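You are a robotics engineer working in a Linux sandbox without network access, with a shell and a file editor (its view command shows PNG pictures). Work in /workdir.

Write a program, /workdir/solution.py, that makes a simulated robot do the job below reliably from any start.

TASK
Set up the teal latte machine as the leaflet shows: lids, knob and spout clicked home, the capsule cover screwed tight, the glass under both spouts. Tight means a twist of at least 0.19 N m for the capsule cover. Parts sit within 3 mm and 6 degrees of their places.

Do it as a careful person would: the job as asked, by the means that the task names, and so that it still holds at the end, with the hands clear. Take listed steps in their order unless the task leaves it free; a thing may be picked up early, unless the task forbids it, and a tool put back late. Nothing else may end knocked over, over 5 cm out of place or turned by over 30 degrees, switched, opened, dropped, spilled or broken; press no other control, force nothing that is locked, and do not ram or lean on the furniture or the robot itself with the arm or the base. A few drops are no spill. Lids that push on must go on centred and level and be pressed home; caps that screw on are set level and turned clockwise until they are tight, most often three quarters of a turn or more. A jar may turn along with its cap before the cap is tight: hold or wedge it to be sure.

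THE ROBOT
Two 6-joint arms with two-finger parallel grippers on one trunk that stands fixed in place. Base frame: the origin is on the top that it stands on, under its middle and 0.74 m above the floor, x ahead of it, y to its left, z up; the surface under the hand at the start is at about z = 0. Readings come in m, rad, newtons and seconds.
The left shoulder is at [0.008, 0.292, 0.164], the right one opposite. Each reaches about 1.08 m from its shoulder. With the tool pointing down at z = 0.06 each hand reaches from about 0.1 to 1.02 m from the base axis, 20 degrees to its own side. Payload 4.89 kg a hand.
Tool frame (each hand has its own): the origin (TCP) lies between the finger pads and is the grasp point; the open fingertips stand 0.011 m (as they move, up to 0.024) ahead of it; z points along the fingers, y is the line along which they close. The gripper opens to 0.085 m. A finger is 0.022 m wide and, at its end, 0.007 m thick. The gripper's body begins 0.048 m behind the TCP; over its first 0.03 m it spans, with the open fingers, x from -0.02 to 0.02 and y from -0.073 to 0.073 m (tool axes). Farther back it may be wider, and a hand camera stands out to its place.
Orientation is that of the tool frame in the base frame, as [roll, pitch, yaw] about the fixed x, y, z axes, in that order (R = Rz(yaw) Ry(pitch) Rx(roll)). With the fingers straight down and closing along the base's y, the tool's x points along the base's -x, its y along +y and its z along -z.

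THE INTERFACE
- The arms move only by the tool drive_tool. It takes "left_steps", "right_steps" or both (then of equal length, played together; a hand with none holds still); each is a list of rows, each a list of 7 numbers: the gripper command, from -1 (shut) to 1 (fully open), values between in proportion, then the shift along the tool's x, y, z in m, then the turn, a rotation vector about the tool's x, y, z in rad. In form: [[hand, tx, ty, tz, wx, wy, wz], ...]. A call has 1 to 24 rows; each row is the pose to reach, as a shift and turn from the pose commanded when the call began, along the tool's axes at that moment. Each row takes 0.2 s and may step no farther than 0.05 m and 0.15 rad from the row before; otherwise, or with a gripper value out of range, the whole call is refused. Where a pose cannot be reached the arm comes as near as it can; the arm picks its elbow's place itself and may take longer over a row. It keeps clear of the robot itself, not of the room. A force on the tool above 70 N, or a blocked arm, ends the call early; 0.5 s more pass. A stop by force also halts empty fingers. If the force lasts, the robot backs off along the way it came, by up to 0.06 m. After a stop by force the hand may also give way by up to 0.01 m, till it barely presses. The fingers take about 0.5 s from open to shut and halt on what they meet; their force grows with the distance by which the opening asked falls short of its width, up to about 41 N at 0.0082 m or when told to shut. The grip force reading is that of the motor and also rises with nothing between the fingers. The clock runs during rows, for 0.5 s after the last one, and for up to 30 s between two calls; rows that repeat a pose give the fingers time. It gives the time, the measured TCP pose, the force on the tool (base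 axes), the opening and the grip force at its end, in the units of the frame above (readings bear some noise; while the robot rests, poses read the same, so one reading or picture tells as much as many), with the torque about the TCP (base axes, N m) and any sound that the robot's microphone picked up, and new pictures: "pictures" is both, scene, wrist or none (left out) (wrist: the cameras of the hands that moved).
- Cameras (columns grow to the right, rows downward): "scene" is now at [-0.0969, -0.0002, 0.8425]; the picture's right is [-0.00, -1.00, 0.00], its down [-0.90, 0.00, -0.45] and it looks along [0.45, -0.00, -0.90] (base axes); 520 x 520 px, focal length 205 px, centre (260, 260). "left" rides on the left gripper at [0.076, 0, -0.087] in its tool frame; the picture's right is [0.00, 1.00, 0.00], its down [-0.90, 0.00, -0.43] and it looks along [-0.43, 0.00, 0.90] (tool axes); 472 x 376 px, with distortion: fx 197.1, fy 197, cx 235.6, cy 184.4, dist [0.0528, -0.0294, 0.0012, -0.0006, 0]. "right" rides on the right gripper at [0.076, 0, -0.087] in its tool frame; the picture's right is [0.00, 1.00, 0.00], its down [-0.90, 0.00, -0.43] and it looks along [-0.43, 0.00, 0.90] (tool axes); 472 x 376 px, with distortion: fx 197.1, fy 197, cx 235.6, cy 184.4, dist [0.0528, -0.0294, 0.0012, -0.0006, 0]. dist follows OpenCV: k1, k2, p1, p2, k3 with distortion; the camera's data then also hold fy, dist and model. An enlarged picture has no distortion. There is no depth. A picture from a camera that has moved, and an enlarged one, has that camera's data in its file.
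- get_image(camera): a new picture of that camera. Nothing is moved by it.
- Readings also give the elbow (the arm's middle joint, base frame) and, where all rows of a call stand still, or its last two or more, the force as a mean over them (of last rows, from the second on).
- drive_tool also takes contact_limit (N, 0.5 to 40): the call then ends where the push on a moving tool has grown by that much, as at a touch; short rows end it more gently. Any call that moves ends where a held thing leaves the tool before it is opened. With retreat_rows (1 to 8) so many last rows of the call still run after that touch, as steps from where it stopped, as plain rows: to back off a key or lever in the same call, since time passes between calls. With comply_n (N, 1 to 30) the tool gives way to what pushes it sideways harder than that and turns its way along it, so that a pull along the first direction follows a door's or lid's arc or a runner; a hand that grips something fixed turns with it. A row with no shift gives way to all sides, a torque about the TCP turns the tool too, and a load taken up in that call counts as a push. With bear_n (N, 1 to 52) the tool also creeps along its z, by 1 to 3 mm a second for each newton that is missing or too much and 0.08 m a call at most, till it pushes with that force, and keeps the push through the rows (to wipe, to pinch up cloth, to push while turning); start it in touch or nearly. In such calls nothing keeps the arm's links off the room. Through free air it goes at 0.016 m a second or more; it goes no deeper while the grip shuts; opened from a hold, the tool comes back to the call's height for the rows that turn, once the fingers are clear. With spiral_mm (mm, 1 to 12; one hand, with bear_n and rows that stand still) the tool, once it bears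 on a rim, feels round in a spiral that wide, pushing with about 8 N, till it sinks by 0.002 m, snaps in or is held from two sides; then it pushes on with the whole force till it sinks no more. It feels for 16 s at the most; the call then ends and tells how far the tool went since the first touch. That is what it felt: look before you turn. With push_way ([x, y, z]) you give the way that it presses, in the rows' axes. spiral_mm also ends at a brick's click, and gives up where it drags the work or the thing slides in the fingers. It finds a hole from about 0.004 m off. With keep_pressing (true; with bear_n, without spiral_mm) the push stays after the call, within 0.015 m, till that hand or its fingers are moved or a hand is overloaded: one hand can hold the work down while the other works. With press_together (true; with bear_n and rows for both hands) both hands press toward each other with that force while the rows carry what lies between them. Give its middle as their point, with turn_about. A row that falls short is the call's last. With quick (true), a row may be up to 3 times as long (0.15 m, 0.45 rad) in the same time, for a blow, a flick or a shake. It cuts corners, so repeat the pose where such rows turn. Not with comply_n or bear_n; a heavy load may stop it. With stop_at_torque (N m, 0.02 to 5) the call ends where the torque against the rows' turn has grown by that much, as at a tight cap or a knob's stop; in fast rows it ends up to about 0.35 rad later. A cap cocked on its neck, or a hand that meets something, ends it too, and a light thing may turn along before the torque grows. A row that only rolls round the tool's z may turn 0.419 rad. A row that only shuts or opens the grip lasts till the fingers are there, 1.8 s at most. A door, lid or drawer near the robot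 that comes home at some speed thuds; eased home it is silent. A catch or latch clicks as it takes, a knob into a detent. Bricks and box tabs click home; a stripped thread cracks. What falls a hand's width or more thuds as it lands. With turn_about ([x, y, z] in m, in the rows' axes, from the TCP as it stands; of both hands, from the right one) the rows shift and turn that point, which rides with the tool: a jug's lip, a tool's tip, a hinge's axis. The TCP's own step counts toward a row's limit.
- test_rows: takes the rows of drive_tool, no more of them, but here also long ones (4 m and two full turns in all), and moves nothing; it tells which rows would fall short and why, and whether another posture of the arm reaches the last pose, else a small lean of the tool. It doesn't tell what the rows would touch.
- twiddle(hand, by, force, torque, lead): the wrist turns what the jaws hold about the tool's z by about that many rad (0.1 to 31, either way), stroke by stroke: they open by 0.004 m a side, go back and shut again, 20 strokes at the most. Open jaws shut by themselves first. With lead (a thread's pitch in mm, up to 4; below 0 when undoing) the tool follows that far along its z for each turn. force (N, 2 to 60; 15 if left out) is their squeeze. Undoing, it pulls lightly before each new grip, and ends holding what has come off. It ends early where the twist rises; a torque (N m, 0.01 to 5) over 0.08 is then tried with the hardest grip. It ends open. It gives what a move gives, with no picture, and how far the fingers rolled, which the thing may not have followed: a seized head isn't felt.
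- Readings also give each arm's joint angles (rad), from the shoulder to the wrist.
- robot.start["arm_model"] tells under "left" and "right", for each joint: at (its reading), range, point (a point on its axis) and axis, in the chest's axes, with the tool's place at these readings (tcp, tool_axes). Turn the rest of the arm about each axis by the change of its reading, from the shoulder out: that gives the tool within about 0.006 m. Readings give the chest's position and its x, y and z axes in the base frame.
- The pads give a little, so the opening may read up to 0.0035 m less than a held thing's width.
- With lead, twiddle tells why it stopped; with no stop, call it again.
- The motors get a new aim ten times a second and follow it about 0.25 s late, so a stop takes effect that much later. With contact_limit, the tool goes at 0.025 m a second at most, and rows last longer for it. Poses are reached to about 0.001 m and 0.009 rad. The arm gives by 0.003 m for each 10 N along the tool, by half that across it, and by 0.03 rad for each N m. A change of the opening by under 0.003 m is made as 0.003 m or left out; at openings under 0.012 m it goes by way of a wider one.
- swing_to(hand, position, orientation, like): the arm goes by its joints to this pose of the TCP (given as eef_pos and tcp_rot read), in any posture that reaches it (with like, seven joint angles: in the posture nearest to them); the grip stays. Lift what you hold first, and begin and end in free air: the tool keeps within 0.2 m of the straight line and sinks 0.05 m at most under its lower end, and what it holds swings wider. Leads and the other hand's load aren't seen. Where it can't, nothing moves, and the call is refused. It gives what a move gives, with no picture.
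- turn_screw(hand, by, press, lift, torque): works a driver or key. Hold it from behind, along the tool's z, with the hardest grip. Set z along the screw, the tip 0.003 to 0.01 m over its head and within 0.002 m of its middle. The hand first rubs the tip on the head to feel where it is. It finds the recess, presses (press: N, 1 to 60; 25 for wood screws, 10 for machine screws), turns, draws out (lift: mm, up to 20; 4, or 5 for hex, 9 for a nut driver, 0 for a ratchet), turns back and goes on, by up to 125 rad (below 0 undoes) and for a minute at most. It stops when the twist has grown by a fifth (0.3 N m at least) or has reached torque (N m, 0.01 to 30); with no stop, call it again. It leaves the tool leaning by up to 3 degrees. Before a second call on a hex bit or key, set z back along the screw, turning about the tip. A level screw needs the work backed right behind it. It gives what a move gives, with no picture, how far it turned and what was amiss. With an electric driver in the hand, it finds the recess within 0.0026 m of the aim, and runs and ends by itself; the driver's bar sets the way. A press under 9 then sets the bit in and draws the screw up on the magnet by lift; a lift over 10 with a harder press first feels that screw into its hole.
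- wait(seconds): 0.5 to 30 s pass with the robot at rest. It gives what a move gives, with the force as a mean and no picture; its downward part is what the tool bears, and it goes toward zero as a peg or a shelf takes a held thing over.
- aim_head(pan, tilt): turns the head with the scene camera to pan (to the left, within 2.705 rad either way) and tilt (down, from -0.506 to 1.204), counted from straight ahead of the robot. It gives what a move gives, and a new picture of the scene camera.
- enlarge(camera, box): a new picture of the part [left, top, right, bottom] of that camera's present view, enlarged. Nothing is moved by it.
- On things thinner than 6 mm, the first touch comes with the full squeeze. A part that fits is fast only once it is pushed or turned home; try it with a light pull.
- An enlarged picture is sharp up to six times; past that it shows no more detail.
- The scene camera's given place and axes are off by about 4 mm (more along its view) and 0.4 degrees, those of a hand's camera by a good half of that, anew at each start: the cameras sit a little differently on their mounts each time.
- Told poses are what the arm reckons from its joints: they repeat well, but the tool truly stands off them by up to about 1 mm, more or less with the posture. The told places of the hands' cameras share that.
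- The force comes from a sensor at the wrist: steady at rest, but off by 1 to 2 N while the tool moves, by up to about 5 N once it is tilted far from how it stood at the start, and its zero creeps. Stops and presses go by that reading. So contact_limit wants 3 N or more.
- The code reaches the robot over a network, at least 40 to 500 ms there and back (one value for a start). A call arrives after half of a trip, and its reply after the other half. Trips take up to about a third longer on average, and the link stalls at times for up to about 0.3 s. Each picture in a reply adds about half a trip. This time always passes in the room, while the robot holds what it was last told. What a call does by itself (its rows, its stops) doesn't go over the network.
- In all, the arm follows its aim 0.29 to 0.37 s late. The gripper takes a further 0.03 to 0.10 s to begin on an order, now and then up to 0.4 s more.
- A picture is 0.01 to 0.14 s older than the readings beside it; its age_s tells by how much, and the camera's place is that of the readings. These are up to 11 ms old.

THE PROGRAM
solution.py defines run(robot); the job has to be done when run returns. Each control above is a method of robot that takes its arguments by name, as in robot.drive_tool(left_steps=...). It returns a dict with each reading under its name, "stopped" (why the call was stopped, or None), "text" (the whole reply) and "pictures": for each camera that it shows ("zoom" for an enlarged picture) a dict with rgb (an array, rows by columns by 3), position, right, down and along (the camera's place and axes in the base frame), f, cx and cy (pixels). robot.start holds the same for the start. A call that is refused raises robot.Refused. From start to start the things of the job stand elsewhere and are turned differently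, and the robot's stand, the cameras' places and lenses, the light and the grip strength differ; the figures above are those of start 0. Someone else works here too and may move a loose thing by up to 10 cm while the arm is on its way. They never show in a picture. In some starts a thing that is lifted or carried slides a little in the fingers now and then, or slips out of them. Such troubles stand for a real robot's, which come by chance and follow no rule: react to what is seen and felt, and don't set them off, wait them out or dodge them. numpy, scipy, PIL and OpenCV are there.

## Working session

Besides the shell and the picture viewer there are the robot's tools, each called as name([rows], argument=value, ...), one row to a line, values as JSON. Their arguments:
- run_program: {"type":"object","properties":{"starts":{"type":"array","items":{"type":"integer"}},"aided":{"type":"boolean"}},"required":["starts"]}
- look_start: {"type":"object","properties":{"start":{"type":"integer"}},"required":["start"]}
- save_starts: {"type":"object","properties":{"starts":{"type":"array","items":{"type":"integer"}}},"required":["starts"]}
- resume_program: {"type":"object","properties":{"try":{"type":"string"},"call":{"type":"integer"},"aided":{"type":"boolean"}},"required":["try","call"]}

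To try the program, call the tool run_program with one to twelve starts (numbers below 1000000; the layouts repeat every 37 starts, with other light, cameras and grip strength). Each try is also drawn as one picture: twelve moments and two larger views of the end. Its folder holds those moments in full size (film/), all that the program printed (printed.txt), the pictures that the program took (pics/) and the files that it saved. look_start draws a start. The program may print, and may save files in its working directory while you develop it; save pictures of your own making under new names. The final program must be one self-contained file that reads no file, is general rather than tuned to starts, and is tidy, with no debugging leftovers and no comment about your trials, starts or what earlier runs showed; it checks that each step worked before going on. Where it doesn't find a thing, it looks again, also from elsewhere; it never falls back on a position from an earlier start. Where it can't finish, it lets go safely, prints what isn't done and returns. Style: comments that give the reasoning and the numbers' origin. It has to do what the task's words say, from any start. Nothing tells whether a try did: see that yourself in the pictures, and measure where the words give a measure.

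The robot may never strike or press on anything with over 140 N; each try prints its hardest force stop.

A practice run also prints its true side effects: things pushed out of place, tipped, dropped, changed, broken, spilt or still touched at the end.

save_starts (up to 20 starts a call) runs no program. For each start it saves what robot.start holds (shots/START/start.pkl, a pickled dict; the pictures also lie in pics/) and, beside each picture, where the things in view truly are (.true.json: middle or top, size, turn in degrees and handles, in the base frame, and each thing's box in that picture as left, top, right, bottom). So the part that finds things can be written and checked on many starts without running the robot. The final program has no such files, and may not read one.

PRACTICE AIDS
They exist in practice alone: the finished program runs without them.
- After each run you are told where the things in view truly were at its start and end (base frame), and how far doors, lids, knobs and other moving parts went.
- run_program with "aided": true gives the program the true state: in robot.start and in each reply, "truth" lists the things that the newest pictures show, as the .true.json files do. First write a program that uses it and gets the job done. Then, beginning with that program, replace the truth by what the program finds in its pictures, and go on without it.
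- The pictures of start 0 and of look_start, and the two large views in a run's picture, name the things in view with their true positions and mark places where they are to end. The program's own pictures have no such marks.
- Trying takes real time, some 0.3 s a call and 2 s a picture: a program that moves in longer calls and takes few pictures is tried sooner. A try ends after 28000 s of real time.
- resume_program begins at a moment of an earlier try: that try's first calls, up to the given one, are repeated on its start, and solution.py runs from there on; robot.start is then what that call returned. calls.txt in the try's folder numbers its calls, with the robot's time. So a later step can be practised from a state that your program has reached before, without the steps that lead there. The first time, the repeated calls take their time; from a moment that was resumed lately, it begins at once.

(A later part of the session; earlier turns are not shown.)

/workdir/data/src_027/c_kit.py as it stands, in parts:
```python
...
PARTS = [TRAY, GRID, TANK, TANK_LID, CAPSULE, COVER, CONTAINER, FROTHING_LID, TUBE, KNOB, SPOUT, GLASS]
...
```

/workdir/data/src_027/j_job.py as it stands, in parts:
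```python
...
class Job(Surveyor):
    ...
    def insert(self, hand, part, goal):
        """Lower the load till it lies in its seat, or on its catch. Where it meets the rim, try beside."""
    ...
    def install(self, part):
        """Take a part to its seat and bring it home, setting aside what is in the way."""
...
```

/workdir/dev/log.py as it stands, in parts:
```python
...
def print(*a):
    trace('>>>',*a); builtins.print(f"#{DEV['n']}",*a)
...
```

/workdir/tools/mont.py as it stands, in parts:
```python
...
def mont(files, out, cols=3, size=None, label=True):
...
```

View /workdir/runs/027_start304/film.png

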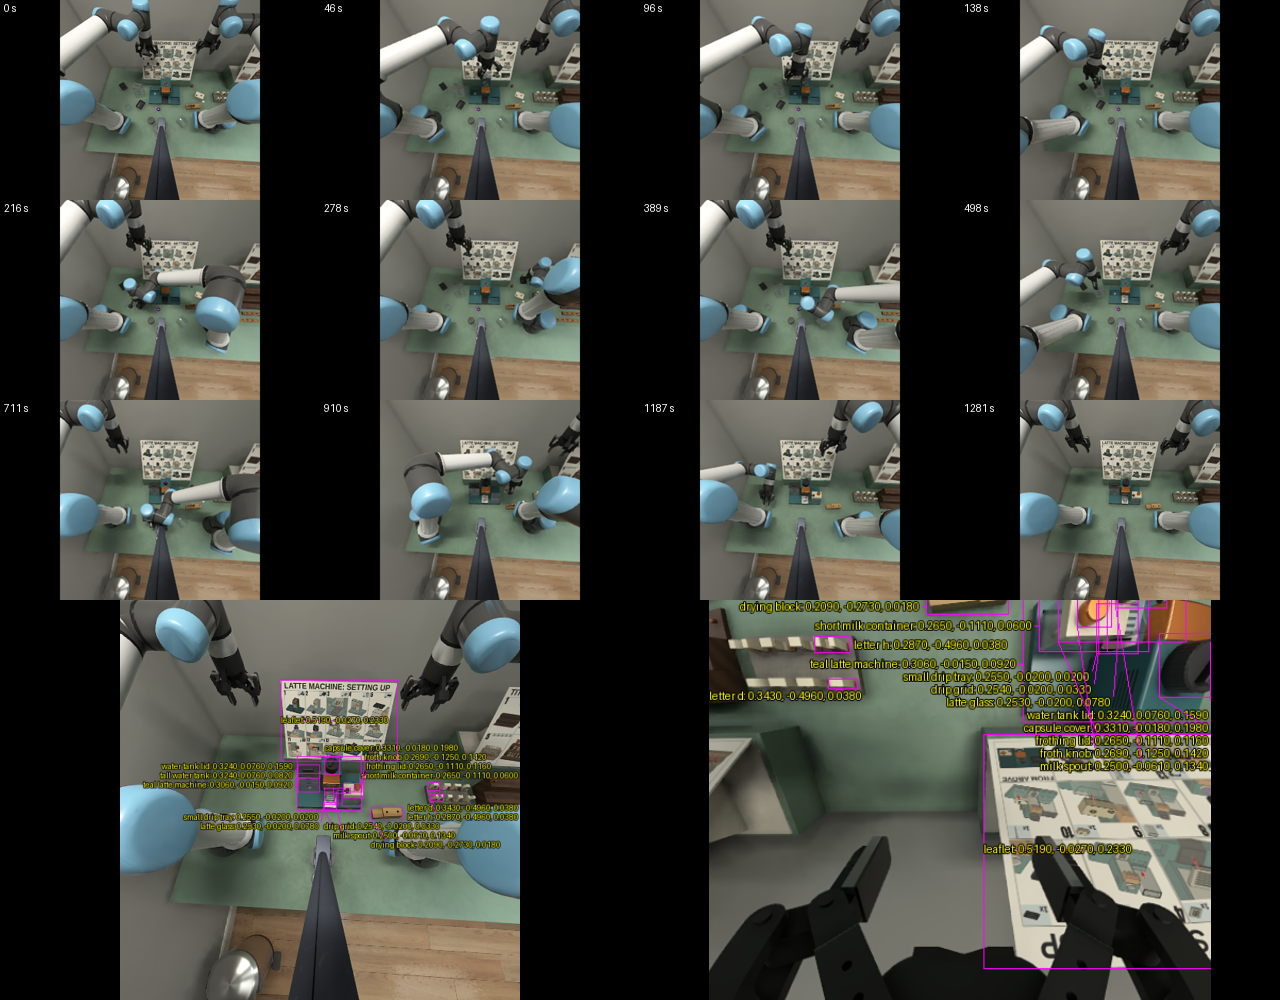

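```bash
cd /workdir && cat dev/only_survey.py; cat > dev/two.py <<'EOF'

def _run(robot):
    job=Job(robot)
    for part in PARTS[:2]:
        try: job.install(part)
        except Trouble as t: print('giving up',t)
EOF
python3 tools/build.py names log two; cat src/d_view.py
```

```text
def _only(self,part):
    self.survey(part)
    TP=true_places(DEV['truth'].values())
    e={t.name:(round(norm((T-TP[t])[:3,3])*1e3,1),round(wrap(yaw_of(T)-yaw_of(TP[t]),t.period or 1e-9)/DEG)) for t,T in self.places.items() if t in TP}
    print('missing',[t.name for t in self.missing()],'worst',{k:v for k,v in e.items() if v[0]>2.5 or abs(v[1])>2})
    self.retire(*self.hands); self.review(); print('doubts',[t.name for t,_ in self.hunches])
    raise Trouble('x')
Job.install=_only
built 2709 lines

# ----------------------------------------------------- pictures and fitting

# What an edge counts that is out of sight: about as much as one that meets something by chance.
UNSEEN = .25
CHANCE = np.random.default_rng(0)


class View:
    """An enlarged picture, which has no distortion, with its camera.

    'told' is the camera's pose as the robot reckons it; 'mount' (shared by all views of
    that camera) holds the correction for how it really sits. What may hide an edge is listed in
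    'places' (the things, as far as they are known), in 'screens' (the hands, as shape and
    pose) and in 'balls' (the arms, as x, y, z and radius).
    """

    def __init__(self, picture, told, mount, places, screens, balls):
        self.rgb, self.size = picture['rgb'], np.array(picture['rgb'].shape[1::-1])
        self.f, self.centre = picture['f'], np.array([picture['cx'], picture['cy']]) - .5
        self.told, self.mount, self.places, self.screens, self.balls = told, mount, places, screens, balls
        self._slopes = {}

    @property
    def pose(self):
        return self.told @ nudge(self.mount)

    def shrunk(self, factor):
        cx, cy = (self.centre + .5) * factor
        rgb = cv2.resize(self.rgb, None, fx=factor, fy=factor, interpolation=cv2.INTER_AREA)
        return View(dict(rgb=rgb, f=self.f * factor, cx=cx, cy=cy),
                    self.told, self.mount, self.places, self.screens, self.balls)

    def pixels(self, in_camera):
        return in_camera[..., :2] / np.maximum(in_camera[..., 2:], 1e-3) * self.f + self.centre

    def project(self, points):
        return self.pixels(apply(inv(self.pose), points))

    def inside(self, pixels, border=3):
        return ((pixels > border) & (pixels < self.size - 1 - border)).all(-1)

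    def tints(self, blur, black):
        """Log brightness, log(red / green) and log(blue / green): alike in light and in shade.

        'black' is added first, to keep the grain of dark places down.
        """
        light = cv2.GaussianBlur(np.log(self.rgb.astype(np.float32) + black), (0, 0), blur)
        return np.dstack([light.mean(2), light[..., ::2] - light[..., 1:2]])

    def slopes(self, blur):
        """The tints' gradients at this blur, along x and then along y, each in units of its own grain."""
        if blur not in self._slopes:
            image = self.tints(blur, 25)
            gx, gy = cv2.Sobel(image, -1, 1, 0), cv2.Sobel(image, -1, 0, 1)
            grain = np.percentile(np.hypot(gx[::3, ::3], gy[::3, ::3]), 35, axis=(0, 1))
            grain = np.float32(math.sqrt(3) * np.maximum(grain, np.array([.012, .004, .004]) / blur))
            self._slopes[blur] = np.dstack([gx / grain, gy / grain])
        return self._slopes[blur]

    def crests(self):
        """For each of eight directions, how firm an edge across it lies within a pixel or two."""
        gx, gy = np.dsplit(self.slopes(1.2), 2)
        xx, xy, yy = (gx * gx).sum(2), (gx * gy).sum(2), (gy * gy).sum(2)
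        out = np.zeros((8, *xx.shape), np.float32)
        for k in range(8):
            c, s = math.cos(k * math.pi / 8), math.sin(k * math.pi / 8)
            strength = np.sqrt(np.maximum(3 * (c * c * xx + 2 * c * s * xy + s * s * yy) - 2 * (xx + yy), 0))
            crest = firmness(strength) * (strength > .92 * cv2.dilate(strength, None))
            out[k] = cv2.blur(cv2.dilate(crest, None), (3, 3))
        out[:, [0, -1]] = out[:, :, [0, -1]] = UNSEEN
        return out

    def roughly_met(self, in_camera, normals, weight):
        """The share of these edge samples that lie on a crest, for each row of their points in the camera's frame."""
        column, row = np.clip(np.rint(self.pixels(np.float32(in_camera))), 0, self.size - 1).astype(int).T
        direction = np.rint(np.arctan2(normals[:, 1], normals[:, 0]) * 8 / math.pi).astype(int) % 8
        return weight @ self.crests[direction[:, None], row, column] / weight.sum()

    def response(self, pixels, normals, tone, blur, averaged):
        """How strong an edge across these normals is at these pixels (rows by columns).

        Some edges are averaged over five places along them, which halves the grain.
        """
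        steps = [averaged * normals[..., ::-1] * (k, -k) for k in (-6, -3, 0, 3, 6)]
        g = sum(cv2.remap(self.slopes(blur), (pixels + step).astype(np.float32), None, cv2.INTER_LINEAR)
                for step in steps) * np.where(averaged, .4, .2)
        nx, ny = normals[..., :1], normals[..., 1:]
        across = g[..., :3] * nx + g[..., 3:] * ny
        along = g[..., 3:] * nx - g[..., :3] * ny
        strength = np.sqrt(np.maximum((across ** 2 - 2 * along ** 2).sum(-1), 0))
        return np.where(tone * across.sum(-1) < 0, 0, strength)

    def hidden(self, in_camera, own=None):
        """Which of these points of the camera's frame lie behind something other than their own shape."""
        pose = self.pose
        middles, rays = apply(inv(pose), self.balls[:, :3]), unit(in_camera)
        along = rays @ middles.T
        hidden = ((along > 0) & (along < np.linalg.norm(in_camera, axis=1)[:, None])
                  & ((middles ** 2).sum(1) - along ** 2 < self.balls[:, 3] ** 2)).any(1)
        for screen, place in self.screens + [(thing.shape, place) for thing, place in self.places.items()]:
            if screen.solids and screen.solids is not getattr(own, 'solids', None) and not hidden.all():
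                there = inv(place) @ pose
                hidden[~hidden] = screen.hides(apply(there, in_camera[~hidden]), there[:3, 3], 1.2 * MM)
        return hidden

    def facing(self, shape, seen):
        """The samples of a shape that face the camera; their points in its frame, normals in the picture, weights.

        'seen' is the shape's pose in the camera's frame.
        """
        s = shape.samples[shape.shown(inv(seen)[:3, 3])]
        points = apply(seen, s[:, :3])
        step = self.pixels(apply(seen, s[:, :3] + 1e-4 * s[:, 3:6])) - self.pixels(points)
        # An edge that runs towards the camera is foreshortened, and counts for less.
        share = np.minimum(np.linalg.norm(step, axis=1) * np.abs(points[:, 2]) / self.f / 1e-4, 1)
        # So do marks on a face that is seen at a grazing angle, since they crowd together.
        squarely = np.abs((unit(points) @ seen[:3, :3] * s[:, 6:9]).sum(1))
        share *= np.where((s[:, 6:9] == s[:, 9:12]).all(1), np.minimum(squarely / .3, 1), 1)
        keep = share > .25
        return s[keep], points[keep], unit(step[keep])[:, ::-1] * (1, -1), (share * s[:, 14])[keep]

    def edges(self, shape, seen):
        """Those of the facing samples that show in the picture; their pixels, normals, depths and weights."""
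        s, points, normals, weight = self.facing(shape, seen)
        pixels = self.pixels(points)
        keep = self.inside(pixels) & (points[:, 2] > .03)
        keep[keep] = ~self.hidden(points[keep], shape)
        return s[keep], pixels[keep], normals[keep], points[keep, 2], weight[keep]


def firmness(strength):
    """0 for grain, towards 1 for any true edge: strong edges must not outvote faint ones."""
    return strength ** 2 / (strength ** 2 + 9)


def match(view, shape, seen, reach):
    """Pair each edge sample with the likeliest edge of the picture within reach (m) of it."""
    s, pixels, normals, depth, weight = view.edges(shape, seen)
    if len(s) < 4:
        return None
    scale = view.f / np.median(depth)
    span = max(2.5, reach * scale)
    offsets = np.linspace(-span, span, 2 * min(30, int(2 * span)) + 1)
    probe = pixels[:, None] + normals[:, None] * offsets[:, None]
    # The edges of clear things are always faint. Others are averaged where they run straight for 24 pixels.
    averaged = shape.clear | (s[:, 15] * scale > 24)
    strength = view.response(probe, normals[:, None], s[:, 13:14], 1.2 if span < 12 else 2., averaged[:, None, None])
    left, middle, right = strength[:, :-2], strength[:, 1:-1], strength[:, 2:]
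    merit = ((middle >= left) & (middle > right)) * firmness(middle) * middle ** .25
    merit = merit * np.exp(-(offsets[1:-1] / span) ** 2 * 1.5)
    row, best = np.arange(len(s)), merit.argmax(1)
    a, b, c = left[row, best], middle[row, best], right[row, best]
    peak = np.clip((a - c) / np.minimum(2 * (a - 2 * b + c), -1e-6), -.5, .5)
    offset = offsets[best + 1] + peak * (offsets[1] - offsets[0])
    return dict(points=s[:, :3], normals=normals, found=pixels + normals * offset[:, None],
                metres=depth / view.f, full=weight, weight=weight * firmness(b) * (merit[row, best] > 0))


def fit(terms, spread, reaches, start=0.):
    """Move the parameters from their start till the shapes' edges lie on those of the pictures.

    terms: (view, shape, function from the parameters to the shape's pose in the camera's frame).
    spread: how large each parameter is expected to be. reaches: the shrinking search width, in mm.
    Gives the parameters and the share of the edges that were met.
    """
    x = np.zeros(len(spread)) + start
    for reach in reaches:
        pairs = [(view, seen, match(view, shape, seen(x), reach * MM)) for view, shape, seen in terms]
        pairs = [pair for pair in pairs if pair[2]]
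        if not pairs:
            return x, 0.

        def gaps(x):
            return np.concatenate([((view.pixels(apply(seen(x), m['points'])) - m['found'])
                                    * m['normals']).sum(1) * m['metres'] for view, seen, m in pairs])

        weight, full, metres = (np.concatenate([m[key] for _, _, m in pairs])
                                for key in ('weight', 'full', 'metres'))
        gap = gaps(x)
        slope = np.array([(gaps(x + step) - gap) / 1e-3 for step in np.diag(spread * 1e-3)]).T
        # Neighbouring samples err together, hence the generous 0.6 mm for each.
        noise = np.maximum(.6 * MM, metres)
        here, change = x / spread, np.zeros(len(x))
        for _ in range(6):
            width = np.maximum(reach * .3 * MM, .6 * metres)
            w = weight / (1 + ((gap + slope @ change) / width) ** 2) ** 2 / noise ** 2
            normal = slope.T @ (slope * w[:, None]) + np.eye(len(x))
            change = -np.linalg.solve(normal, slope.T @ (w * gap) + here)
        x = x + change * spread
    met = np.exp(-(gaps(x) / np.maximum(.7 * MM, 1.3 * metres)) ** 2)
    return x, float((weight * met).sum() / full.sum())


def refit(view, shape, pose, spread, reaches=(5, 3, 2, 1.2, .8, .8), about=None):
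    """A shape's pose by this view, and the share of its edges that it shows there.

    The spread counts in the shape's own frame, or in the frame 'about'.
    """
    about = pose if about is None else about
    seen, rest = inv(view.pose) @ about, inv(about) @ pose
    x, met = fit([(view, shape, lambda x: seen @ nudge(x) @ rest)], spread, reaches)
    return about @ nudge(x) @ rest, met


def visible(view, shape, pose):
    """The share of a shape's edges, of those that face the camera, that nothing hides or cuts off."""
    seen = inv(view.pose) @ pose
    return len(view.edges(shape, seen)[0]) / max(1, len(view.facing(shape, seen)[0]))


def hunt(view, shape, pose, spread, about):
    """The few shifts and turns, of thousands within this spread, that bring most of a shape's edges together."""
    s, _, normals, depth, weight = view.edges(shape, inv(view.pose) @ pose)
    if len(s) < 8:
        return []
    some = np.s_[::1 + len(s) // 100]
    points, seen = apply(inv(about) @ pose, s[some, :3]), inv(view.pose) @ about
    best = np.zeros((1, 6))
    # Each round scatters less widely round the best of the last, and looks at a finer picture (pixels to the mm).
    for scatter, fineness, kept in ((1, .7, 24), (.3, 1, 14), (.12, 1.6, 6)):
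        coarse = view.shrunk(min(1., fineness / MM * np.median(depth) / view.f))
        tries = np.vstack([best, *(best[:, None] + CHANCE.normal(0, scatter, (len(best), 4000 // len(best), 6)))])
        steps = tries * spread
        moved = points @ Rotation.from_rotvec(-steps[:, 3:]).as_matrix() + steps[:, None, :3]
        merits = coarse.roughly_met(apply(seen, moved), normals[some], weight[some]) - .003 * (tries ** 2).sum(1)
        chosen = []
        for _ in range(kept):
            chosen.append(merits.argmax())
            merits[((moved[:, ::5] - moved[chosen[-1], ::5]) ** 2).sum(2).mean(1) < (2 * MM) ** 2] = -1
        best = tries[chosen]
    return best * spread


def seek(view, shape, pose, spreads, about, doubt=.04):
    """A shape's pose by a sharp view, and the share of its edges met.

    It is expected within the first spread of this pose, but may lie anywhere within the second. A plain fit
    would then settle on a neighbouring edge, such as the grid's next slot or a shadow's rim. A far pose
    has to beat the near one by the share 'doubt'.
    """
    def shown(there):
        return view.edges(shape, inv(view.pose) @ there)[4].sum() + 1

    def worth(found, met):
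        """Nothing is gained by hiding edges, and of two fits that are alike the nearer is the likelier."""
        stray = np.linalg.norm(apply(found, shape.hull) - apply(pose, shape.hull), axis=1).mean()
        return UNSEEN + (met - UNSEEN) * min(1., shown(found) / shown(pose)) - 5 * stray

    near, far = spreads
    plain = refit(view, shape, pose, near, (2.5, 1.5, 1, .8, .8), about)
    rivals = [refit(view, shape, there @ inv(about) @ pose, np.maximum(near, far / 3), (1.5, 1, .8, .8), there)
              for there in (about @ nudge(x) for x in hunt(view, shape, pose, far, about))]
    return max([plain] + rivals, key=lambda result: worth(*result) + doubt * (result is plain))
```

run_program(starts=[304,308], aided=true)

```text
start 304: the program ran to its end; ended at 436 s after 180 calls; force stops 0; side effects: none; picture: runs/028_start304/film.png
truly, at the start (base frame, m): teal latte machine middle [0.306, -0.015, 0.092], turned -88.0 degrees; small drip tray middle [0.204, 0.197, 0.012], turned -115.0 degrees; drip grid middle [0.402, 0.263, 0.007], turned -13.0 degrees; tall water tank middle [0.308, 0.213, 0.07], turned -75.0 degrees; purple coffee capsule middle [0.171, 0.033, 0.013], turned 124.0 degrees; short milk container middle [0.064, -0.163, 0.048], turned -138.0 degrees; suction tube middle [0.213, -0.319, 0.069], turned -84.0 degrees; latte glass middle [0.164, 0.296, 0.038], turned 147.0 degrees; water tank lid middle [0.388, 0.396, 0.013], turned -138.0 degrees; capsule cover middle [0.065, 0.089, 0.023], turned -151.0 degrees; frothing lid middle [0.32, -0.34, 0.015], turned -113.0 degrees; froth knob middle [0.429, -0.283, 0.011], turned 117.0 degrees; milk spout middle [0.206, -0.247, 0.038], turned -84.0 degrees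; leaflet middle [0.519, -0.027, 0.233], turned -89.0 degrees; letter d middle [0.343, -0.496, 0.038], turned -90.0 degrees; letter e middle [0.343, -0.542, 0.038], turned -90.0 degrees
truly, at the end (base frame, m): teal latte machine middle [0.306, -0.015, 0.092], turned -88.0 degrees; small drip tray middle [0.261, -0.02, 0.02], turned -88.0 degrees; drip grid middle [0.261, -0.021, 0.033], turned 91.0 degrees; tall water tank middle [0.308, 0.213, 0.07], turned -75.0 degrees; purple coffee capsule middle [0.171, 0.033, 0.013], turned 124.0 degrees; short milk container middle [0.064, -0.163, 0.048], turned -138.0 degrees; suction tube middle [0.213, -0.319, 0.069], turned -84.0 degrees; latte glass middle [0.164, 0.296, 0.038], turned 147.0 degrees; water tank lid middle [0.388, 0.396, 0.013], turned -138.0 degrees; capsule cover middle [0.065, 0.089, 0.023], turned -151.0 degrees; frothing lid middle [0.32, -0.34, 0.015], turned -113.0 degrees; froth knob middle [0.429, -0.283, 0.011], turned 117.0 degrees; milk spout middle [0.206, -0.247, 0.038], turned -84.0 degrees; drying block middle [0.209, -0.273, 0.018], turned -84.0 degrees; leaflet middle [0.519, -0.027, 0.233], turned -89.0 degrees; letter d middle [0.343, -0.496, 0.038], turned -90.0 degrees
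off: 10
calls 180 time 434 cpu 139

start 308: the program ran to its end; ended at 349 s after 145 calls; force stops 0; side effects: none; picture: runs/028_start308/film.png
truly, at the start (base frame, m): teal latte machine middle [0.364, 0.098, 0.092], turned -94.0 degrees; small drip tray middle [0.205, 0.28, 0.012], turned 133.0 degrees; drip grid middle [0.095, 0.196, 0.007], turned 11.0 degrees; tall water tank middle [0.51, 0.35, 0.07], turned -50.0 degrees; purple coffee capsule middle [0.101, -0.014, 0.013], turned 117.0 degrees; short milk container middle [0.416, -0.278, 0.048], turned -163.0 degrees; suction tube middle [0.239, -0.206, 0.069], turned -87.0 degrees; water tank lid middle [0.464, 0.521, 0.013], turned 110.0 degrees; capsule cover middle [0.204, -0.003, 0.023], turned -41.0 degrees; frothing lid middle [0.106, -0.168, 0.015], turned -143.0 degrees; froth knob middle [0.305, -0.135, 0.011], turned 90.0 degrees; milk spout middle [0.236, -0.134, 0.038], turned -87.0 degrees; leaflet middle [0.579, 0.072, 0.233], turned -89.0 degrees; drying block middle [0.237, -0.16, 0.018], turned -87.0 degrees
truly, at the end (base frame, m): teal latte machine middle [0.364, 0.098, 0.092], turned -94.0 degrees; small drip tray middle [0.319, 0.098, 0.02], turned 86.0 degrees; drip grid middle [0.32, 0.098, 0.033], turned -94.0 degrees; tall water tank middle [0.51, 0.35, 0.07], turned -50.0 degrees; purple coffee capsule middle [0.101, -0.014, 0.013], turned 117.0 degrees; short milk container middle [0.416, -0.278, 0.048], turned -163.0 degrees; suction tube middle [0.239, -0.206, 0.069], turned -87.0 degrees; water tank lid middle [0.464, 0.521, 0.013], turned 110.0 degrees; capsule cover middle [0.204, -0.003, 0.023], turned -41.0 degrees; frothing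 lid middle [0.106, -0.168, 0.015], turned -143.0 degrees; froth knob middle [0.305, -0.135, 0.011], turned 90.0 degrees; milk spout middle [0.236, -0.134, 0.038], turned -87.0 degrees; drying block middle [0.237, -0.16, 0.018], turned -87.0 degrees; leaflet middle [0.579, 0.072, 0.233], turned -89.0 degrees
off: 10
calls 145 time 348 cpu 99
```

```bash
cd /workdir && cat tools/mont.py; grep -v "identify\|review\|^        " runs/028_start304/trace.txt | cut -c1-220 | head -90; ls runs/027_start304/pics/*.png | wc -l; ls runs/027_start308/pics/*.png | wc -l
```

```text
import sys
from PIL import Image, ImageDraw
def mont(files, out, cols=3, size=None, label=True):
    ims=[Image.open(f).convert('RGB') if isinstance(f,str) else f for f in files]
    if size: ims=[i.resize((size,int(i.height*size/i.width)),Image.LANCZOS) for i in ims]
    w=max(i.width for i in ims); h=max(i.height for i in ims)
    rows=(len(ims)+cols-1)//cols
    W=Image.new('RGB',(w*cols,h*rows))
    d=ImageDraw.Draw(W)
    for k,i in enumerate(ims):
        W.paste(i,(w*(k%cols),h*(k//cols)))
        if label and isinstance(files[k],str): d.text((w*(k%cols)+3,h*(k//cols)+3),files[k].split('/')[-1][:-4],fill=(255,255,0))
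    W.save(out)
if __name__=='__main__':
    cols=int(sys.argv[1]); size=int(sys.argv[2])
    mont(sys.argv[3:],'pics/m.png',cols,size or None)
#0 t=0 == get_bearings
    #1 search 3 rests, 1 views, 8.0 s
    #1 search 1 rests, 1 views, 1.2 s
#1 t=0 == tiles
    #7 search 13 rests, 6 views, 14.5 s
#7 t=0 == calibrate left
#7 t=0 == go_and_see left machine    
#10 t=33 == go_and_see left machine    
#12 t=39 == go_and_see left machine    
    mount [ 2.11 -0.12 -2.29] [ 0.02 -0.43  0.04] machine vs truth [ 0.01 -0.13 -0.39] -0.7 leaflet vs truth [ 0.68 -4.83  0.  ] -0.2
#15 t=47 == calibrate right
#15 t=47 == go_and_see right machine    
#18 t=58 == go_and_see right machine    
#20 t=62 == go_and_see right machine    
    mount [-2.03 -6.98 -5.71] [0.1  0.06 0.  ] machine vs truth [ 0.33 -0.07 -0.5 ] -0.4 leaflet vs truth [ 0.68 -4.83  0.  ] -0.2
    #24 search 1 rests, 1 views, 1.3 s
    mount [-2.97  2.83 -2.22] [ 0.09 -0.09 -0.17] machine vs truth [ 0.33 -0.07 -0.5 ] -0.4 leaflet vs truth [-1.54  0.22 -0.5 ] 0.0
    #26 search 1 rests, 1 views, 1.3 s
#28 t=76 == go_and_see left capsule cover  
#31 t=99 == go_and_see right milk container  
#37 t=118 == go_and_see left glass  
#41 t=138 == go_and_see left drip grid  
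#44 t=145 == go_and_see right drying block  
#47 t=160 == go_and_see right suction tube  
#49 t=166 == go_and_see right milk spout  
#51 t=170 == go_and_see left drip tray  
#55 t=183 == detour drip tray
#55 t=183 == take drip tray [right cost 8.1 tilt 0 w 56 BENCH]
    #60 measure drip tray met 0.74 moved [-0.25 -0.36  0.66] [-0.03  0.01  0.34] vs truth [-0.81 -0.17  0.16] -0.1
    #63 measure drip tray met 0.63 moved [0.03 0.07 0.8 ] [-0.04  0.    0.11] vs truth [-0.78 -0.09  0.3 ] -0.0
    #66 measure_load drip tray met 0.61 moved [-0.2  -0.23  0.37] [-0.2  -0.01  0.02] vs truth [-1.26  0.41  0.37] -0.0
    #75 search 1 rests, 1 views, 1.3 s
#75 t=223 == hand_on drip tray [right cost 8.1 tilt 0 w 56 BENCH] 
#75 t=223 == set_down right 
    #79 measure_load drip tray met 0.64 moved [0.2  0.19 0.33] [-0.1   0.03  0.02] vs truth [-0.7  0.1  0.9] -0.6
    #81 t=254 drive_tool right p=[ 501.3 -399.9   24.9] F=[0.  0.  1.3] M=[-0.03 -0.04  0.02] w=55.9 ff=32.2 stopped in row 8 (right hand): TOUCH
    #95 search 1 rests, 1 views, 1.2 s
#95 t=258 == take drip tray [right cost 8.2 tilt 12 w 56]
    #98 measure drip tray met 0.78 moved [ 0.05 -0.38  0.09] [-0.03  0.    0.13] vs truth [ 0.15 -0.45  0.09] 0.0
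    #101 measure drip tray met 0.77 moved [-0.18  0.11  0.28] [-0.03  0.01 -0.05] vs truth [-0.04 -0.34  0.28] -0.0
    #107 measure_load drip tray met 0.73 moved [ 0.02 -0.27  0.04] [-0.12  0.05 -0.03] vs truth [-0.28 -0.11  0.84] -0.7
    #118 search 1 rests, 1 views, 1.2 s
#118 t=286 == hand_on drip tray [right cost 8.2 tilt 12 w 56] 
#118 t=286 == put drip tray [right cost 7.3 tilt 12 w 56]
    #122 measure_load drip tray met 0.71 moved [-1.67 -0.55 -2.06] [ 3.34 -0.11 -0.35] vs truth [-1.74 -0.82  3.02] 0.2
    #123 whole met 0.75 x [ 0.97  0.27 -0.04  0.05  0.03 -0.31]
    #123 whole met 0.89 x [ 0.7   1.22  0.15 -0.05  0.02 -0.08]
    #123 whole met 0.86 x [ 0.05  0.84  0.13  0.   -0.01  0.4 ]
    #123 whole met 0.76 x [ 0.98  0.27 -0.04  0.05  0.03 -0.31]
    #129 t=325 drive_tool right p=[202.5 -21.5  36.5] F=[-0.2  0.   2.9] M=[ 0.11 -0.05  0.04] w=55.9 ff=33.0 stopped in row 19 (right hand): TOUCH
    drip tray: load - goal [ 0.04 -0.32  1.05] F=[-0.2  0.   2.9]
#131 t=330 == finish right drip tray 
#131 t=330 == slide_tray right
    #135 t=342 drive_tool right p=[205.2 -21.6  39.7] F=[-2.2 -1.2  1.5] M=[0.06 0.03 0.01] w=0.0 ff=27.1 stopped in row 18 (right hand): TOUCH
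    #139 check drip tray met 0.66 moved [-1.42 -0.35  0.19] [-0.71  0.07 -0.16] vs truth [ 0.28 -0.28 -0.09] -0.6
    #147 search 1 rests, 1 views, 1.2 s
#147 t=348 == take drip grid [left cost 7.9 tilt 26 w 56]
    #151 measure drip grid met 0.85 moved [-0.61 -0.48 -0.11] [ 0.06  0.   -0.21] vs truth [ 0.06  0.48 -0.61] -0.7
    #154 measure drip grid met 0.83 moved [-0.11 -1.14  0.02] [0.02 0.   0.14] vs truth [-0.05 -0.65 -0.48] -0.6
    #158 measure_load drip grid met 0.81 moved [ 0.22 -0.12  0.26] [-0.    0.08 -0.03] vs truth [-0.35 -0.63  0.  ] -0.2
    #168 search 1 rests, 1 views, 1.2 s
#168 t=391 == hand_on drip grid [left cost 7.9 tilt 26 w 56] 
#168 t=391 == put drip grid [left cost 6.2 tilt 26 w 56]
    #172 measure_load drip grid met 0.72 moved [-1.2   0.14 -1.98] [-4.57  0.54  0.45] vs truth [0.34 0.69 2.94] 0.4
    #173 whole met 0.61 x [ 0.63 -0.18 -0.62  0.05  0.07 -0.64]
    #173 whole met 0.61 x [ 0.63 -0.19 -0.6   0.05  0.07 -0.64]
    #173 whole met 0.61 x [ 0.52 -0.43 -0.44  0.02  0.06 -0.65]
    #173 whole met 0.62 x [ 0.3  -0.94 -0.06 -0.01  0.04 -0.75]
    #176 t=430 drive_tool left p=[237.7 -20.8  55.8] F=[ 0.2 -0.2  0.6] M=[0.07 0.07 0.05] w=55.9 ff=33.8 stopped in row 10 (left hand): TOUCH
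    drip grid: load - goal [ 0.31 -0.18  1.05] F=[ 0.2 -0.2  0.6]
#178 t=434 == finish left drip grid 
    #179 check drip grid met 0.91 moved [-0.67 -0.3   1.15] [ 0.33  0.19 -0.45] vs truth [-0.21  0.66 -0.05] -0.4
final drip tray [ 0.43 -0.15  0.  ] 0.0
final drip grid [ 1.43 -0.18 -0.  ] -1.0
final water tank [-136.79  -10.04  -13.  ] 13.0
final tank lid [-316.89   76.29 -147.  ] -50.0
final capsule [ -55.68 -158.44 -175.  ] 0.0
final capsule cover [-115.35 -262.42 -175.  ] 0.0
final milk container [  44.46 -202.02  -13.  ] -50.0
final frothing lid [ 230.29   47.65 -102.  ] -25.0
final suction tube [191.57 -62.55 -15.  ] 0.0
final froth knob [ 163.13  154.57 -132.  ] 0.0
final milk spout [184.06 -48.31 -95.72] 4.0
final glass [-318.77  -85.06  -40.  ] 0.0
274
344
```

```bash
cd /workdir && ls runs/027_start304/pics/*.png | tail -60 | xargs -n1 basename | tr '\n' ' '; tail -60 runs/027_start304/calls.txt | tr '\n' ';'; python3 - <<'EOF'
import sys,glob,json; sys.path.insert(0,'tools')
from mont import mont
import numpy as np
F=sorted(glob.glob('runs/027_start304/pics/*_zoom.png'))
sel=[]
for f in F:
    j=json.load(open(f[:-4]+'.json'))
    import cv2
    h,w=cv2.imread(f).shape[:2]
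    P=np.array([.258,-.02,.03])-j['position']; z=P@j['along']
    u=P@j['right']/z*j['f']+j['cx']; v=P@j['down']/z*j['f']+j['cy']
    if z>0 and 0<u<w and 0<v<h: sel.append((f,u,v,j['f']/z,w))
print(len(sel))
from PIL import Image,ImageDraw
ims=[]
for f,u,v,s,w in sel:
    r=s*.075
    im=Image.open(f).convert('RGB').crop((int(u-r),int(v-r),int(u+r),int(v+r))).resize((200,200),Image.LANCZOS)
    ImageDraw.Draw(im).text((2,2),f.split('/')[-1][:-9],fill=(255,255,0)); ims.append(im)
mont(ims[-56:],'pics/m.png',8)
EOF
```

```text
445_zoom.png 450_zoom.png 453_zoom.png 460_zoom.png 461_zoom.png 462_zoom.png 466_zoom.png 467_zoom.png 480_zoom.png 481_zoom.png 482_zoom.png 483_zoom.png 487_zoom.png 491_zoom.png 494_zoom.png 495_zoom.png 496_zoom.png 497_zoom.png 498_zoom.png 501_zoom.png 502_zoom.png 515_zoom.png 516_zoom.png 517_zoom.png 518_zoom.png 519_zoom.png 523_zoom.png 526_zoom.png 530_zoom.png 531_zoom.png 532_zoom.png 535_zoom.png 536_zoom.png 562_zoom.png 563_zoom.png 564_zoom.png 565_zoom.png 571_zoom.png 574_zoom.png 578_zoom.png 579_zoom.png 582_zoom.png 583_zoom.png 595_zoom.png 596_zoom.png 597_zoom.png 601_zoom.png 604_zoom.png 611_zoom.png 612_zoom.png 613_zoom.png 614_zoom.png 619_zoom.png 620_zoom.png 622_zoom.png 623_zoom.png 624_zoom.png 627_zoom.png 628_zoom.png 635_zoom.png 528 1133.2 s drive_tool;529 1135.5 s drive_tool;530 1135.7 s enlarge;531 1136.4 s enlarge;532 1139.7 s drive_tool;533 1145.0 s drive_tool;534 1145.2 s enlarge;535 1146.0 s enlarge;536 1149.7 s drive_tool;537 1151.2 s drive_tool;538 1152.7 s drive_tool;539 1154.2 s drive_tool;540 1155.7 s drive_tool;541 1159.6 s drive_tool;542 1161.5 s drive_tool;543 1163.4 s drive_tool;544 1165.3 s drive_tool;545 1167.2 s drive_tool;546 1169.9 s drive_tool;547 1170.1 s enlarge;548 1170.9 s enlarge;549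 1171.3 s enlarge;550 1186.9 s drive_tool;551 1188.3 s drive_tool;552 1188.6 s enlarge;553 1190.7 s drive_tool;554 1194.0 s drive_tool;555 1194.2 s enlarge;556 1196.2 s drive_tool;557 1197.7 s drive_tool;558 1199.2 s drive_tool;559 1200.7 s drive_tool;560 1202.2 s drive_tool;561 1204.9 s drive_tool;562 1205.1 s enlarge;563 1205.9 s enlarge;564 1206.4 s enlarge;565 1206.8 s enlarge;566 1217.0 s drive_tool;567 1226.7 s drive_tool;568 1228.5 s drive_tool;569 1235.1 s drive_tool;570 1235.4 s enlarge;571 1236.1 s enlarge;572 1240.9 s drive_tool;573 1241.1 s enlarge;574 1241.6 s enlarge;575 1244.4 s enlarge;576 1251.7 s drive_tool;577 1251.9 s enlarge;578 1252.7 s enlarge;579 1255.3 s drive_tool;580 1259.8 s drive_tool;581 1261.3 s drive_tool;582 1263.2 s drive_tool;583 1265.1 s drive_tool;584 1267.8 s drive_tool;585 1268.0 s enlarge;586 1276.5 s drive_tool;587 1280.8 s drive_tool;87
```

View /workdir/pics/m.png

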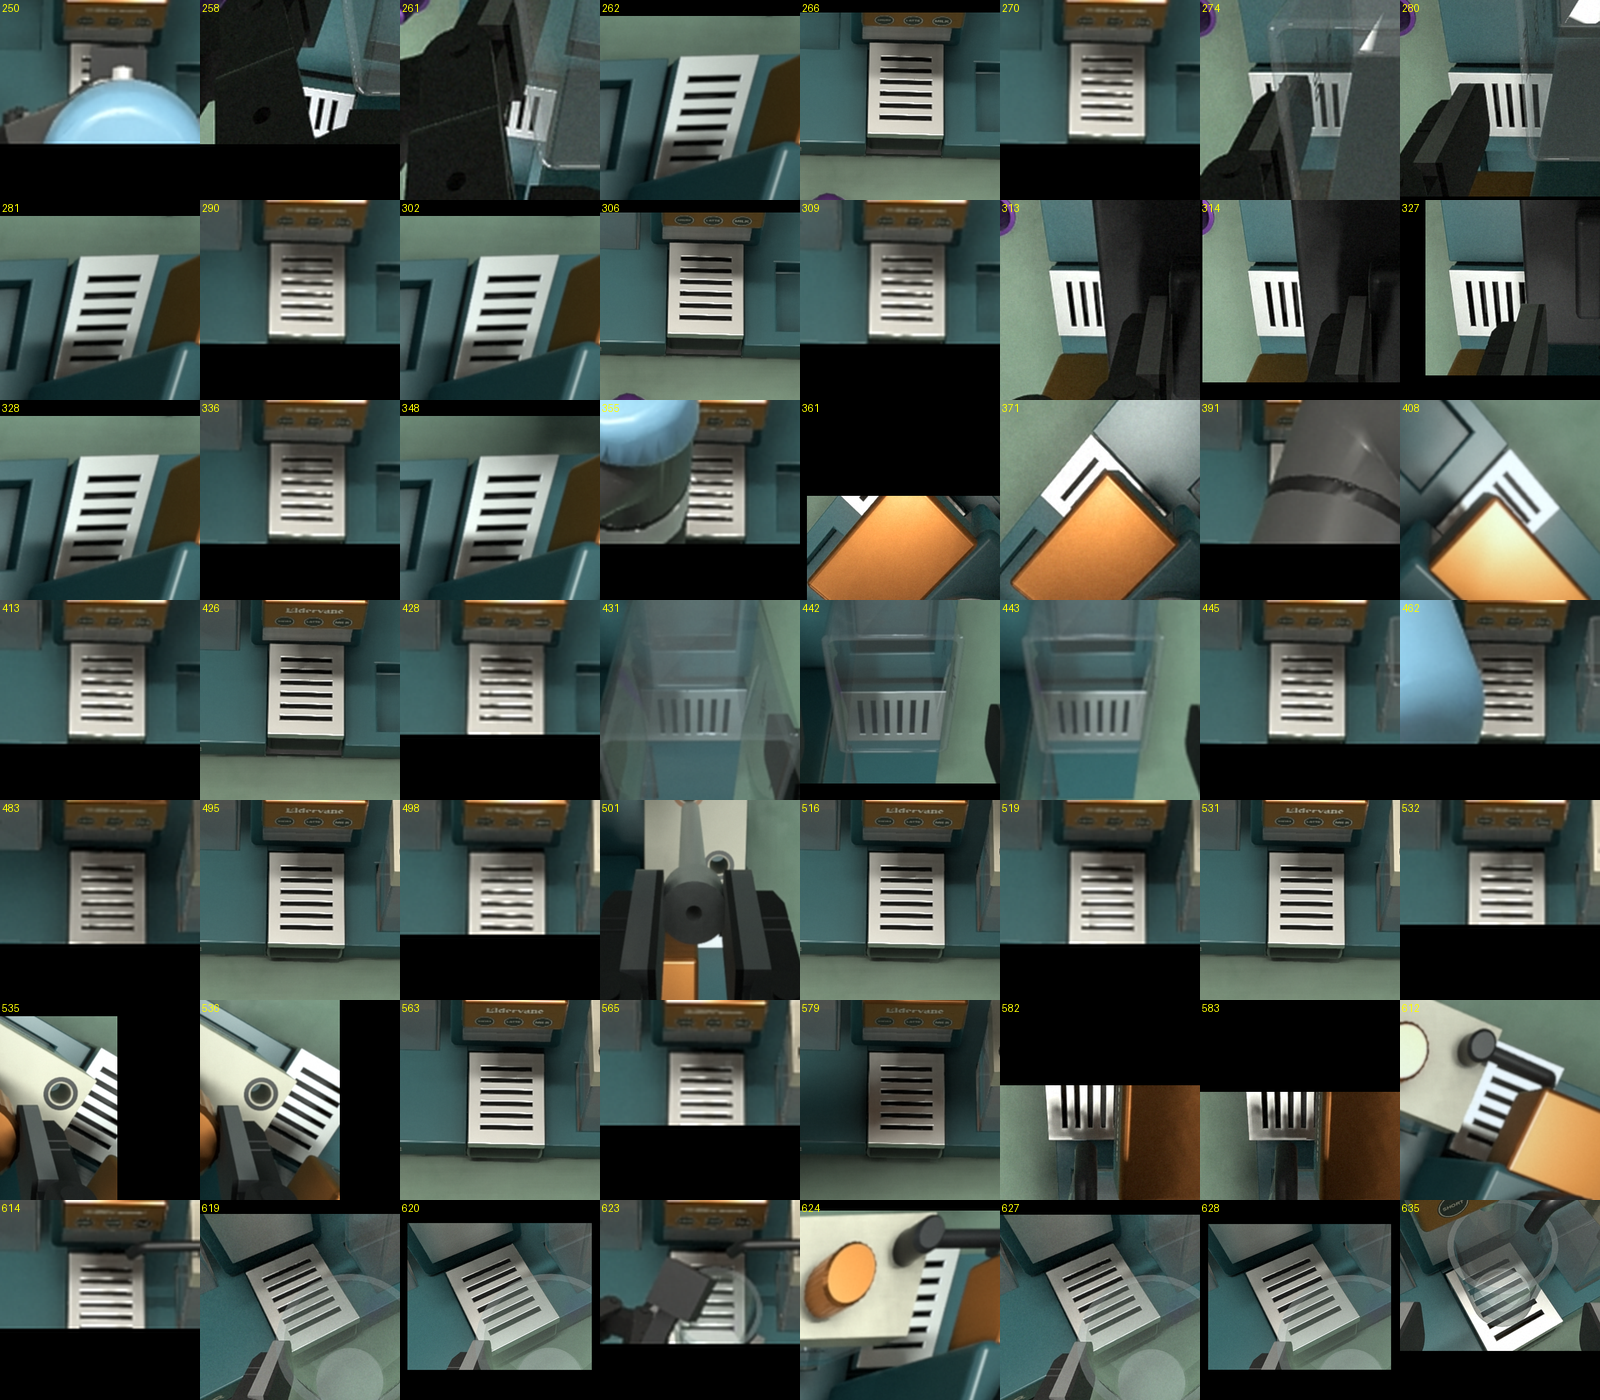

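```bash
cd /workdir && cat > tools/crop.py <<'EOF'
import sys,glob,json; sys.path.insert(0,'tools')
from mont import mont
import numpy as np, cv2
from PIL import Image,ImageDraw
run=sys.argv[1]; pt=np.array(list(map(float,sys.argv[2].split(',')))); lo,hi=int(sys.argv[3]),int(sys.argv[4]); size=int(sys.argv[5]); out=sys.argv[6]
ims=[]
for f in sorted(glob.glob(f'runs/{run}/pics/*_zoom.png')):
    n=int(f.split('/')[-1][:-9])
    if not lo<=n<=hi: continue
    j=json.load(open(f[:-4]+'.json')); h,w=cv2.imread(f).shape[:2]
    P=pt-j['position']; z=P@j['along']
    u=P@j['right']/z*j['f']+j['cx']; v=P@j['down']/z*j['f']+j['cy']
    if z>0 and 0<u<w and 0<v<h:
        r=j['f']/z*.075
        im=Image.open(f).convert('RGB').crop((int(u-r),int(v-r),int(u+r),int(v+r))).resize((size,size),Image.LANCZOS)
        ImageDraw.Draw(im).text((2,2),str(n),fill=(255,255,0)); ims.append(im)
print(len(ims)); mont(ims[:56],out,1600//size)
EOF
python3 tools/crop.py 027_start308 .319,.098,.03 130 640 200 pics/m2.png; P=runs/027_start304/pics; python3 tools/mont.py 4 380 $P/445_zoom.png $P/460_zoom.png $P/461_zoom.png $P/462_zoom.png $P/466_zoom.png $P/467_zoom.png $P/480_zoom.png $P/481_zoom.png $P/482_zoom.png $P/483_zoom.png $P/495_zoom.png $P/426_zoom.png; sed -n 405,450p runs/027_start304/calls.txt | tr '\n' ';'
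```

```text
75
405 885.9 s drive_tool;406 887.3 s drive_tool;407 887.6 s enlarge;408 889.7 s drive_tool;409 892.7 s drive_tool;410 893.0 s enlarge;411 895.0 s drive_tool;412 896.5 s drive_tool;413 898.0 s drive_tool;414 899.5 s drive_tool;415 901.0 s drive_tool;416 903.2 s drive_tool;417 903.5 s enlarge;418 904.3 s enlarge;419 904.7 s enlarge;420 910.1 s drive_tool;421 915.4 s drive_tool;422 915.6 s enlarge;423 916.4 s enlarge;424 919.7 s drive_tool;425 921.2 s drive_tool;426 922.7 s drive_tool;427 924.2 s drive_tool;428 925.7 s drive_tool;429 928.3 s drive_tool;430 930.2 s drive_tool;431 932.1 s drive_tool;432 934.0 s drive_tool;433 935.9 s drive_tool;434 937.4 s drive_tool;435 940.1 s drive_tool;436 940.3 s enlarge;437 941.2 s enlarge;438 941.6 s enlarge;439 942.0 s enlarge;440 950.4 s drive_tool;441 953.9 s drive_tool;442 955.4 s drive_tool;443 955.7 s enlarge;444 957.5 s drive_tool;445 959.9 s drive_tool;446 960.2 s enlarge;447 962.1 s drive_tool;448 964.4 s drive_tool;449 964.7 s enlarge;450 965.4 s enlarge;
```

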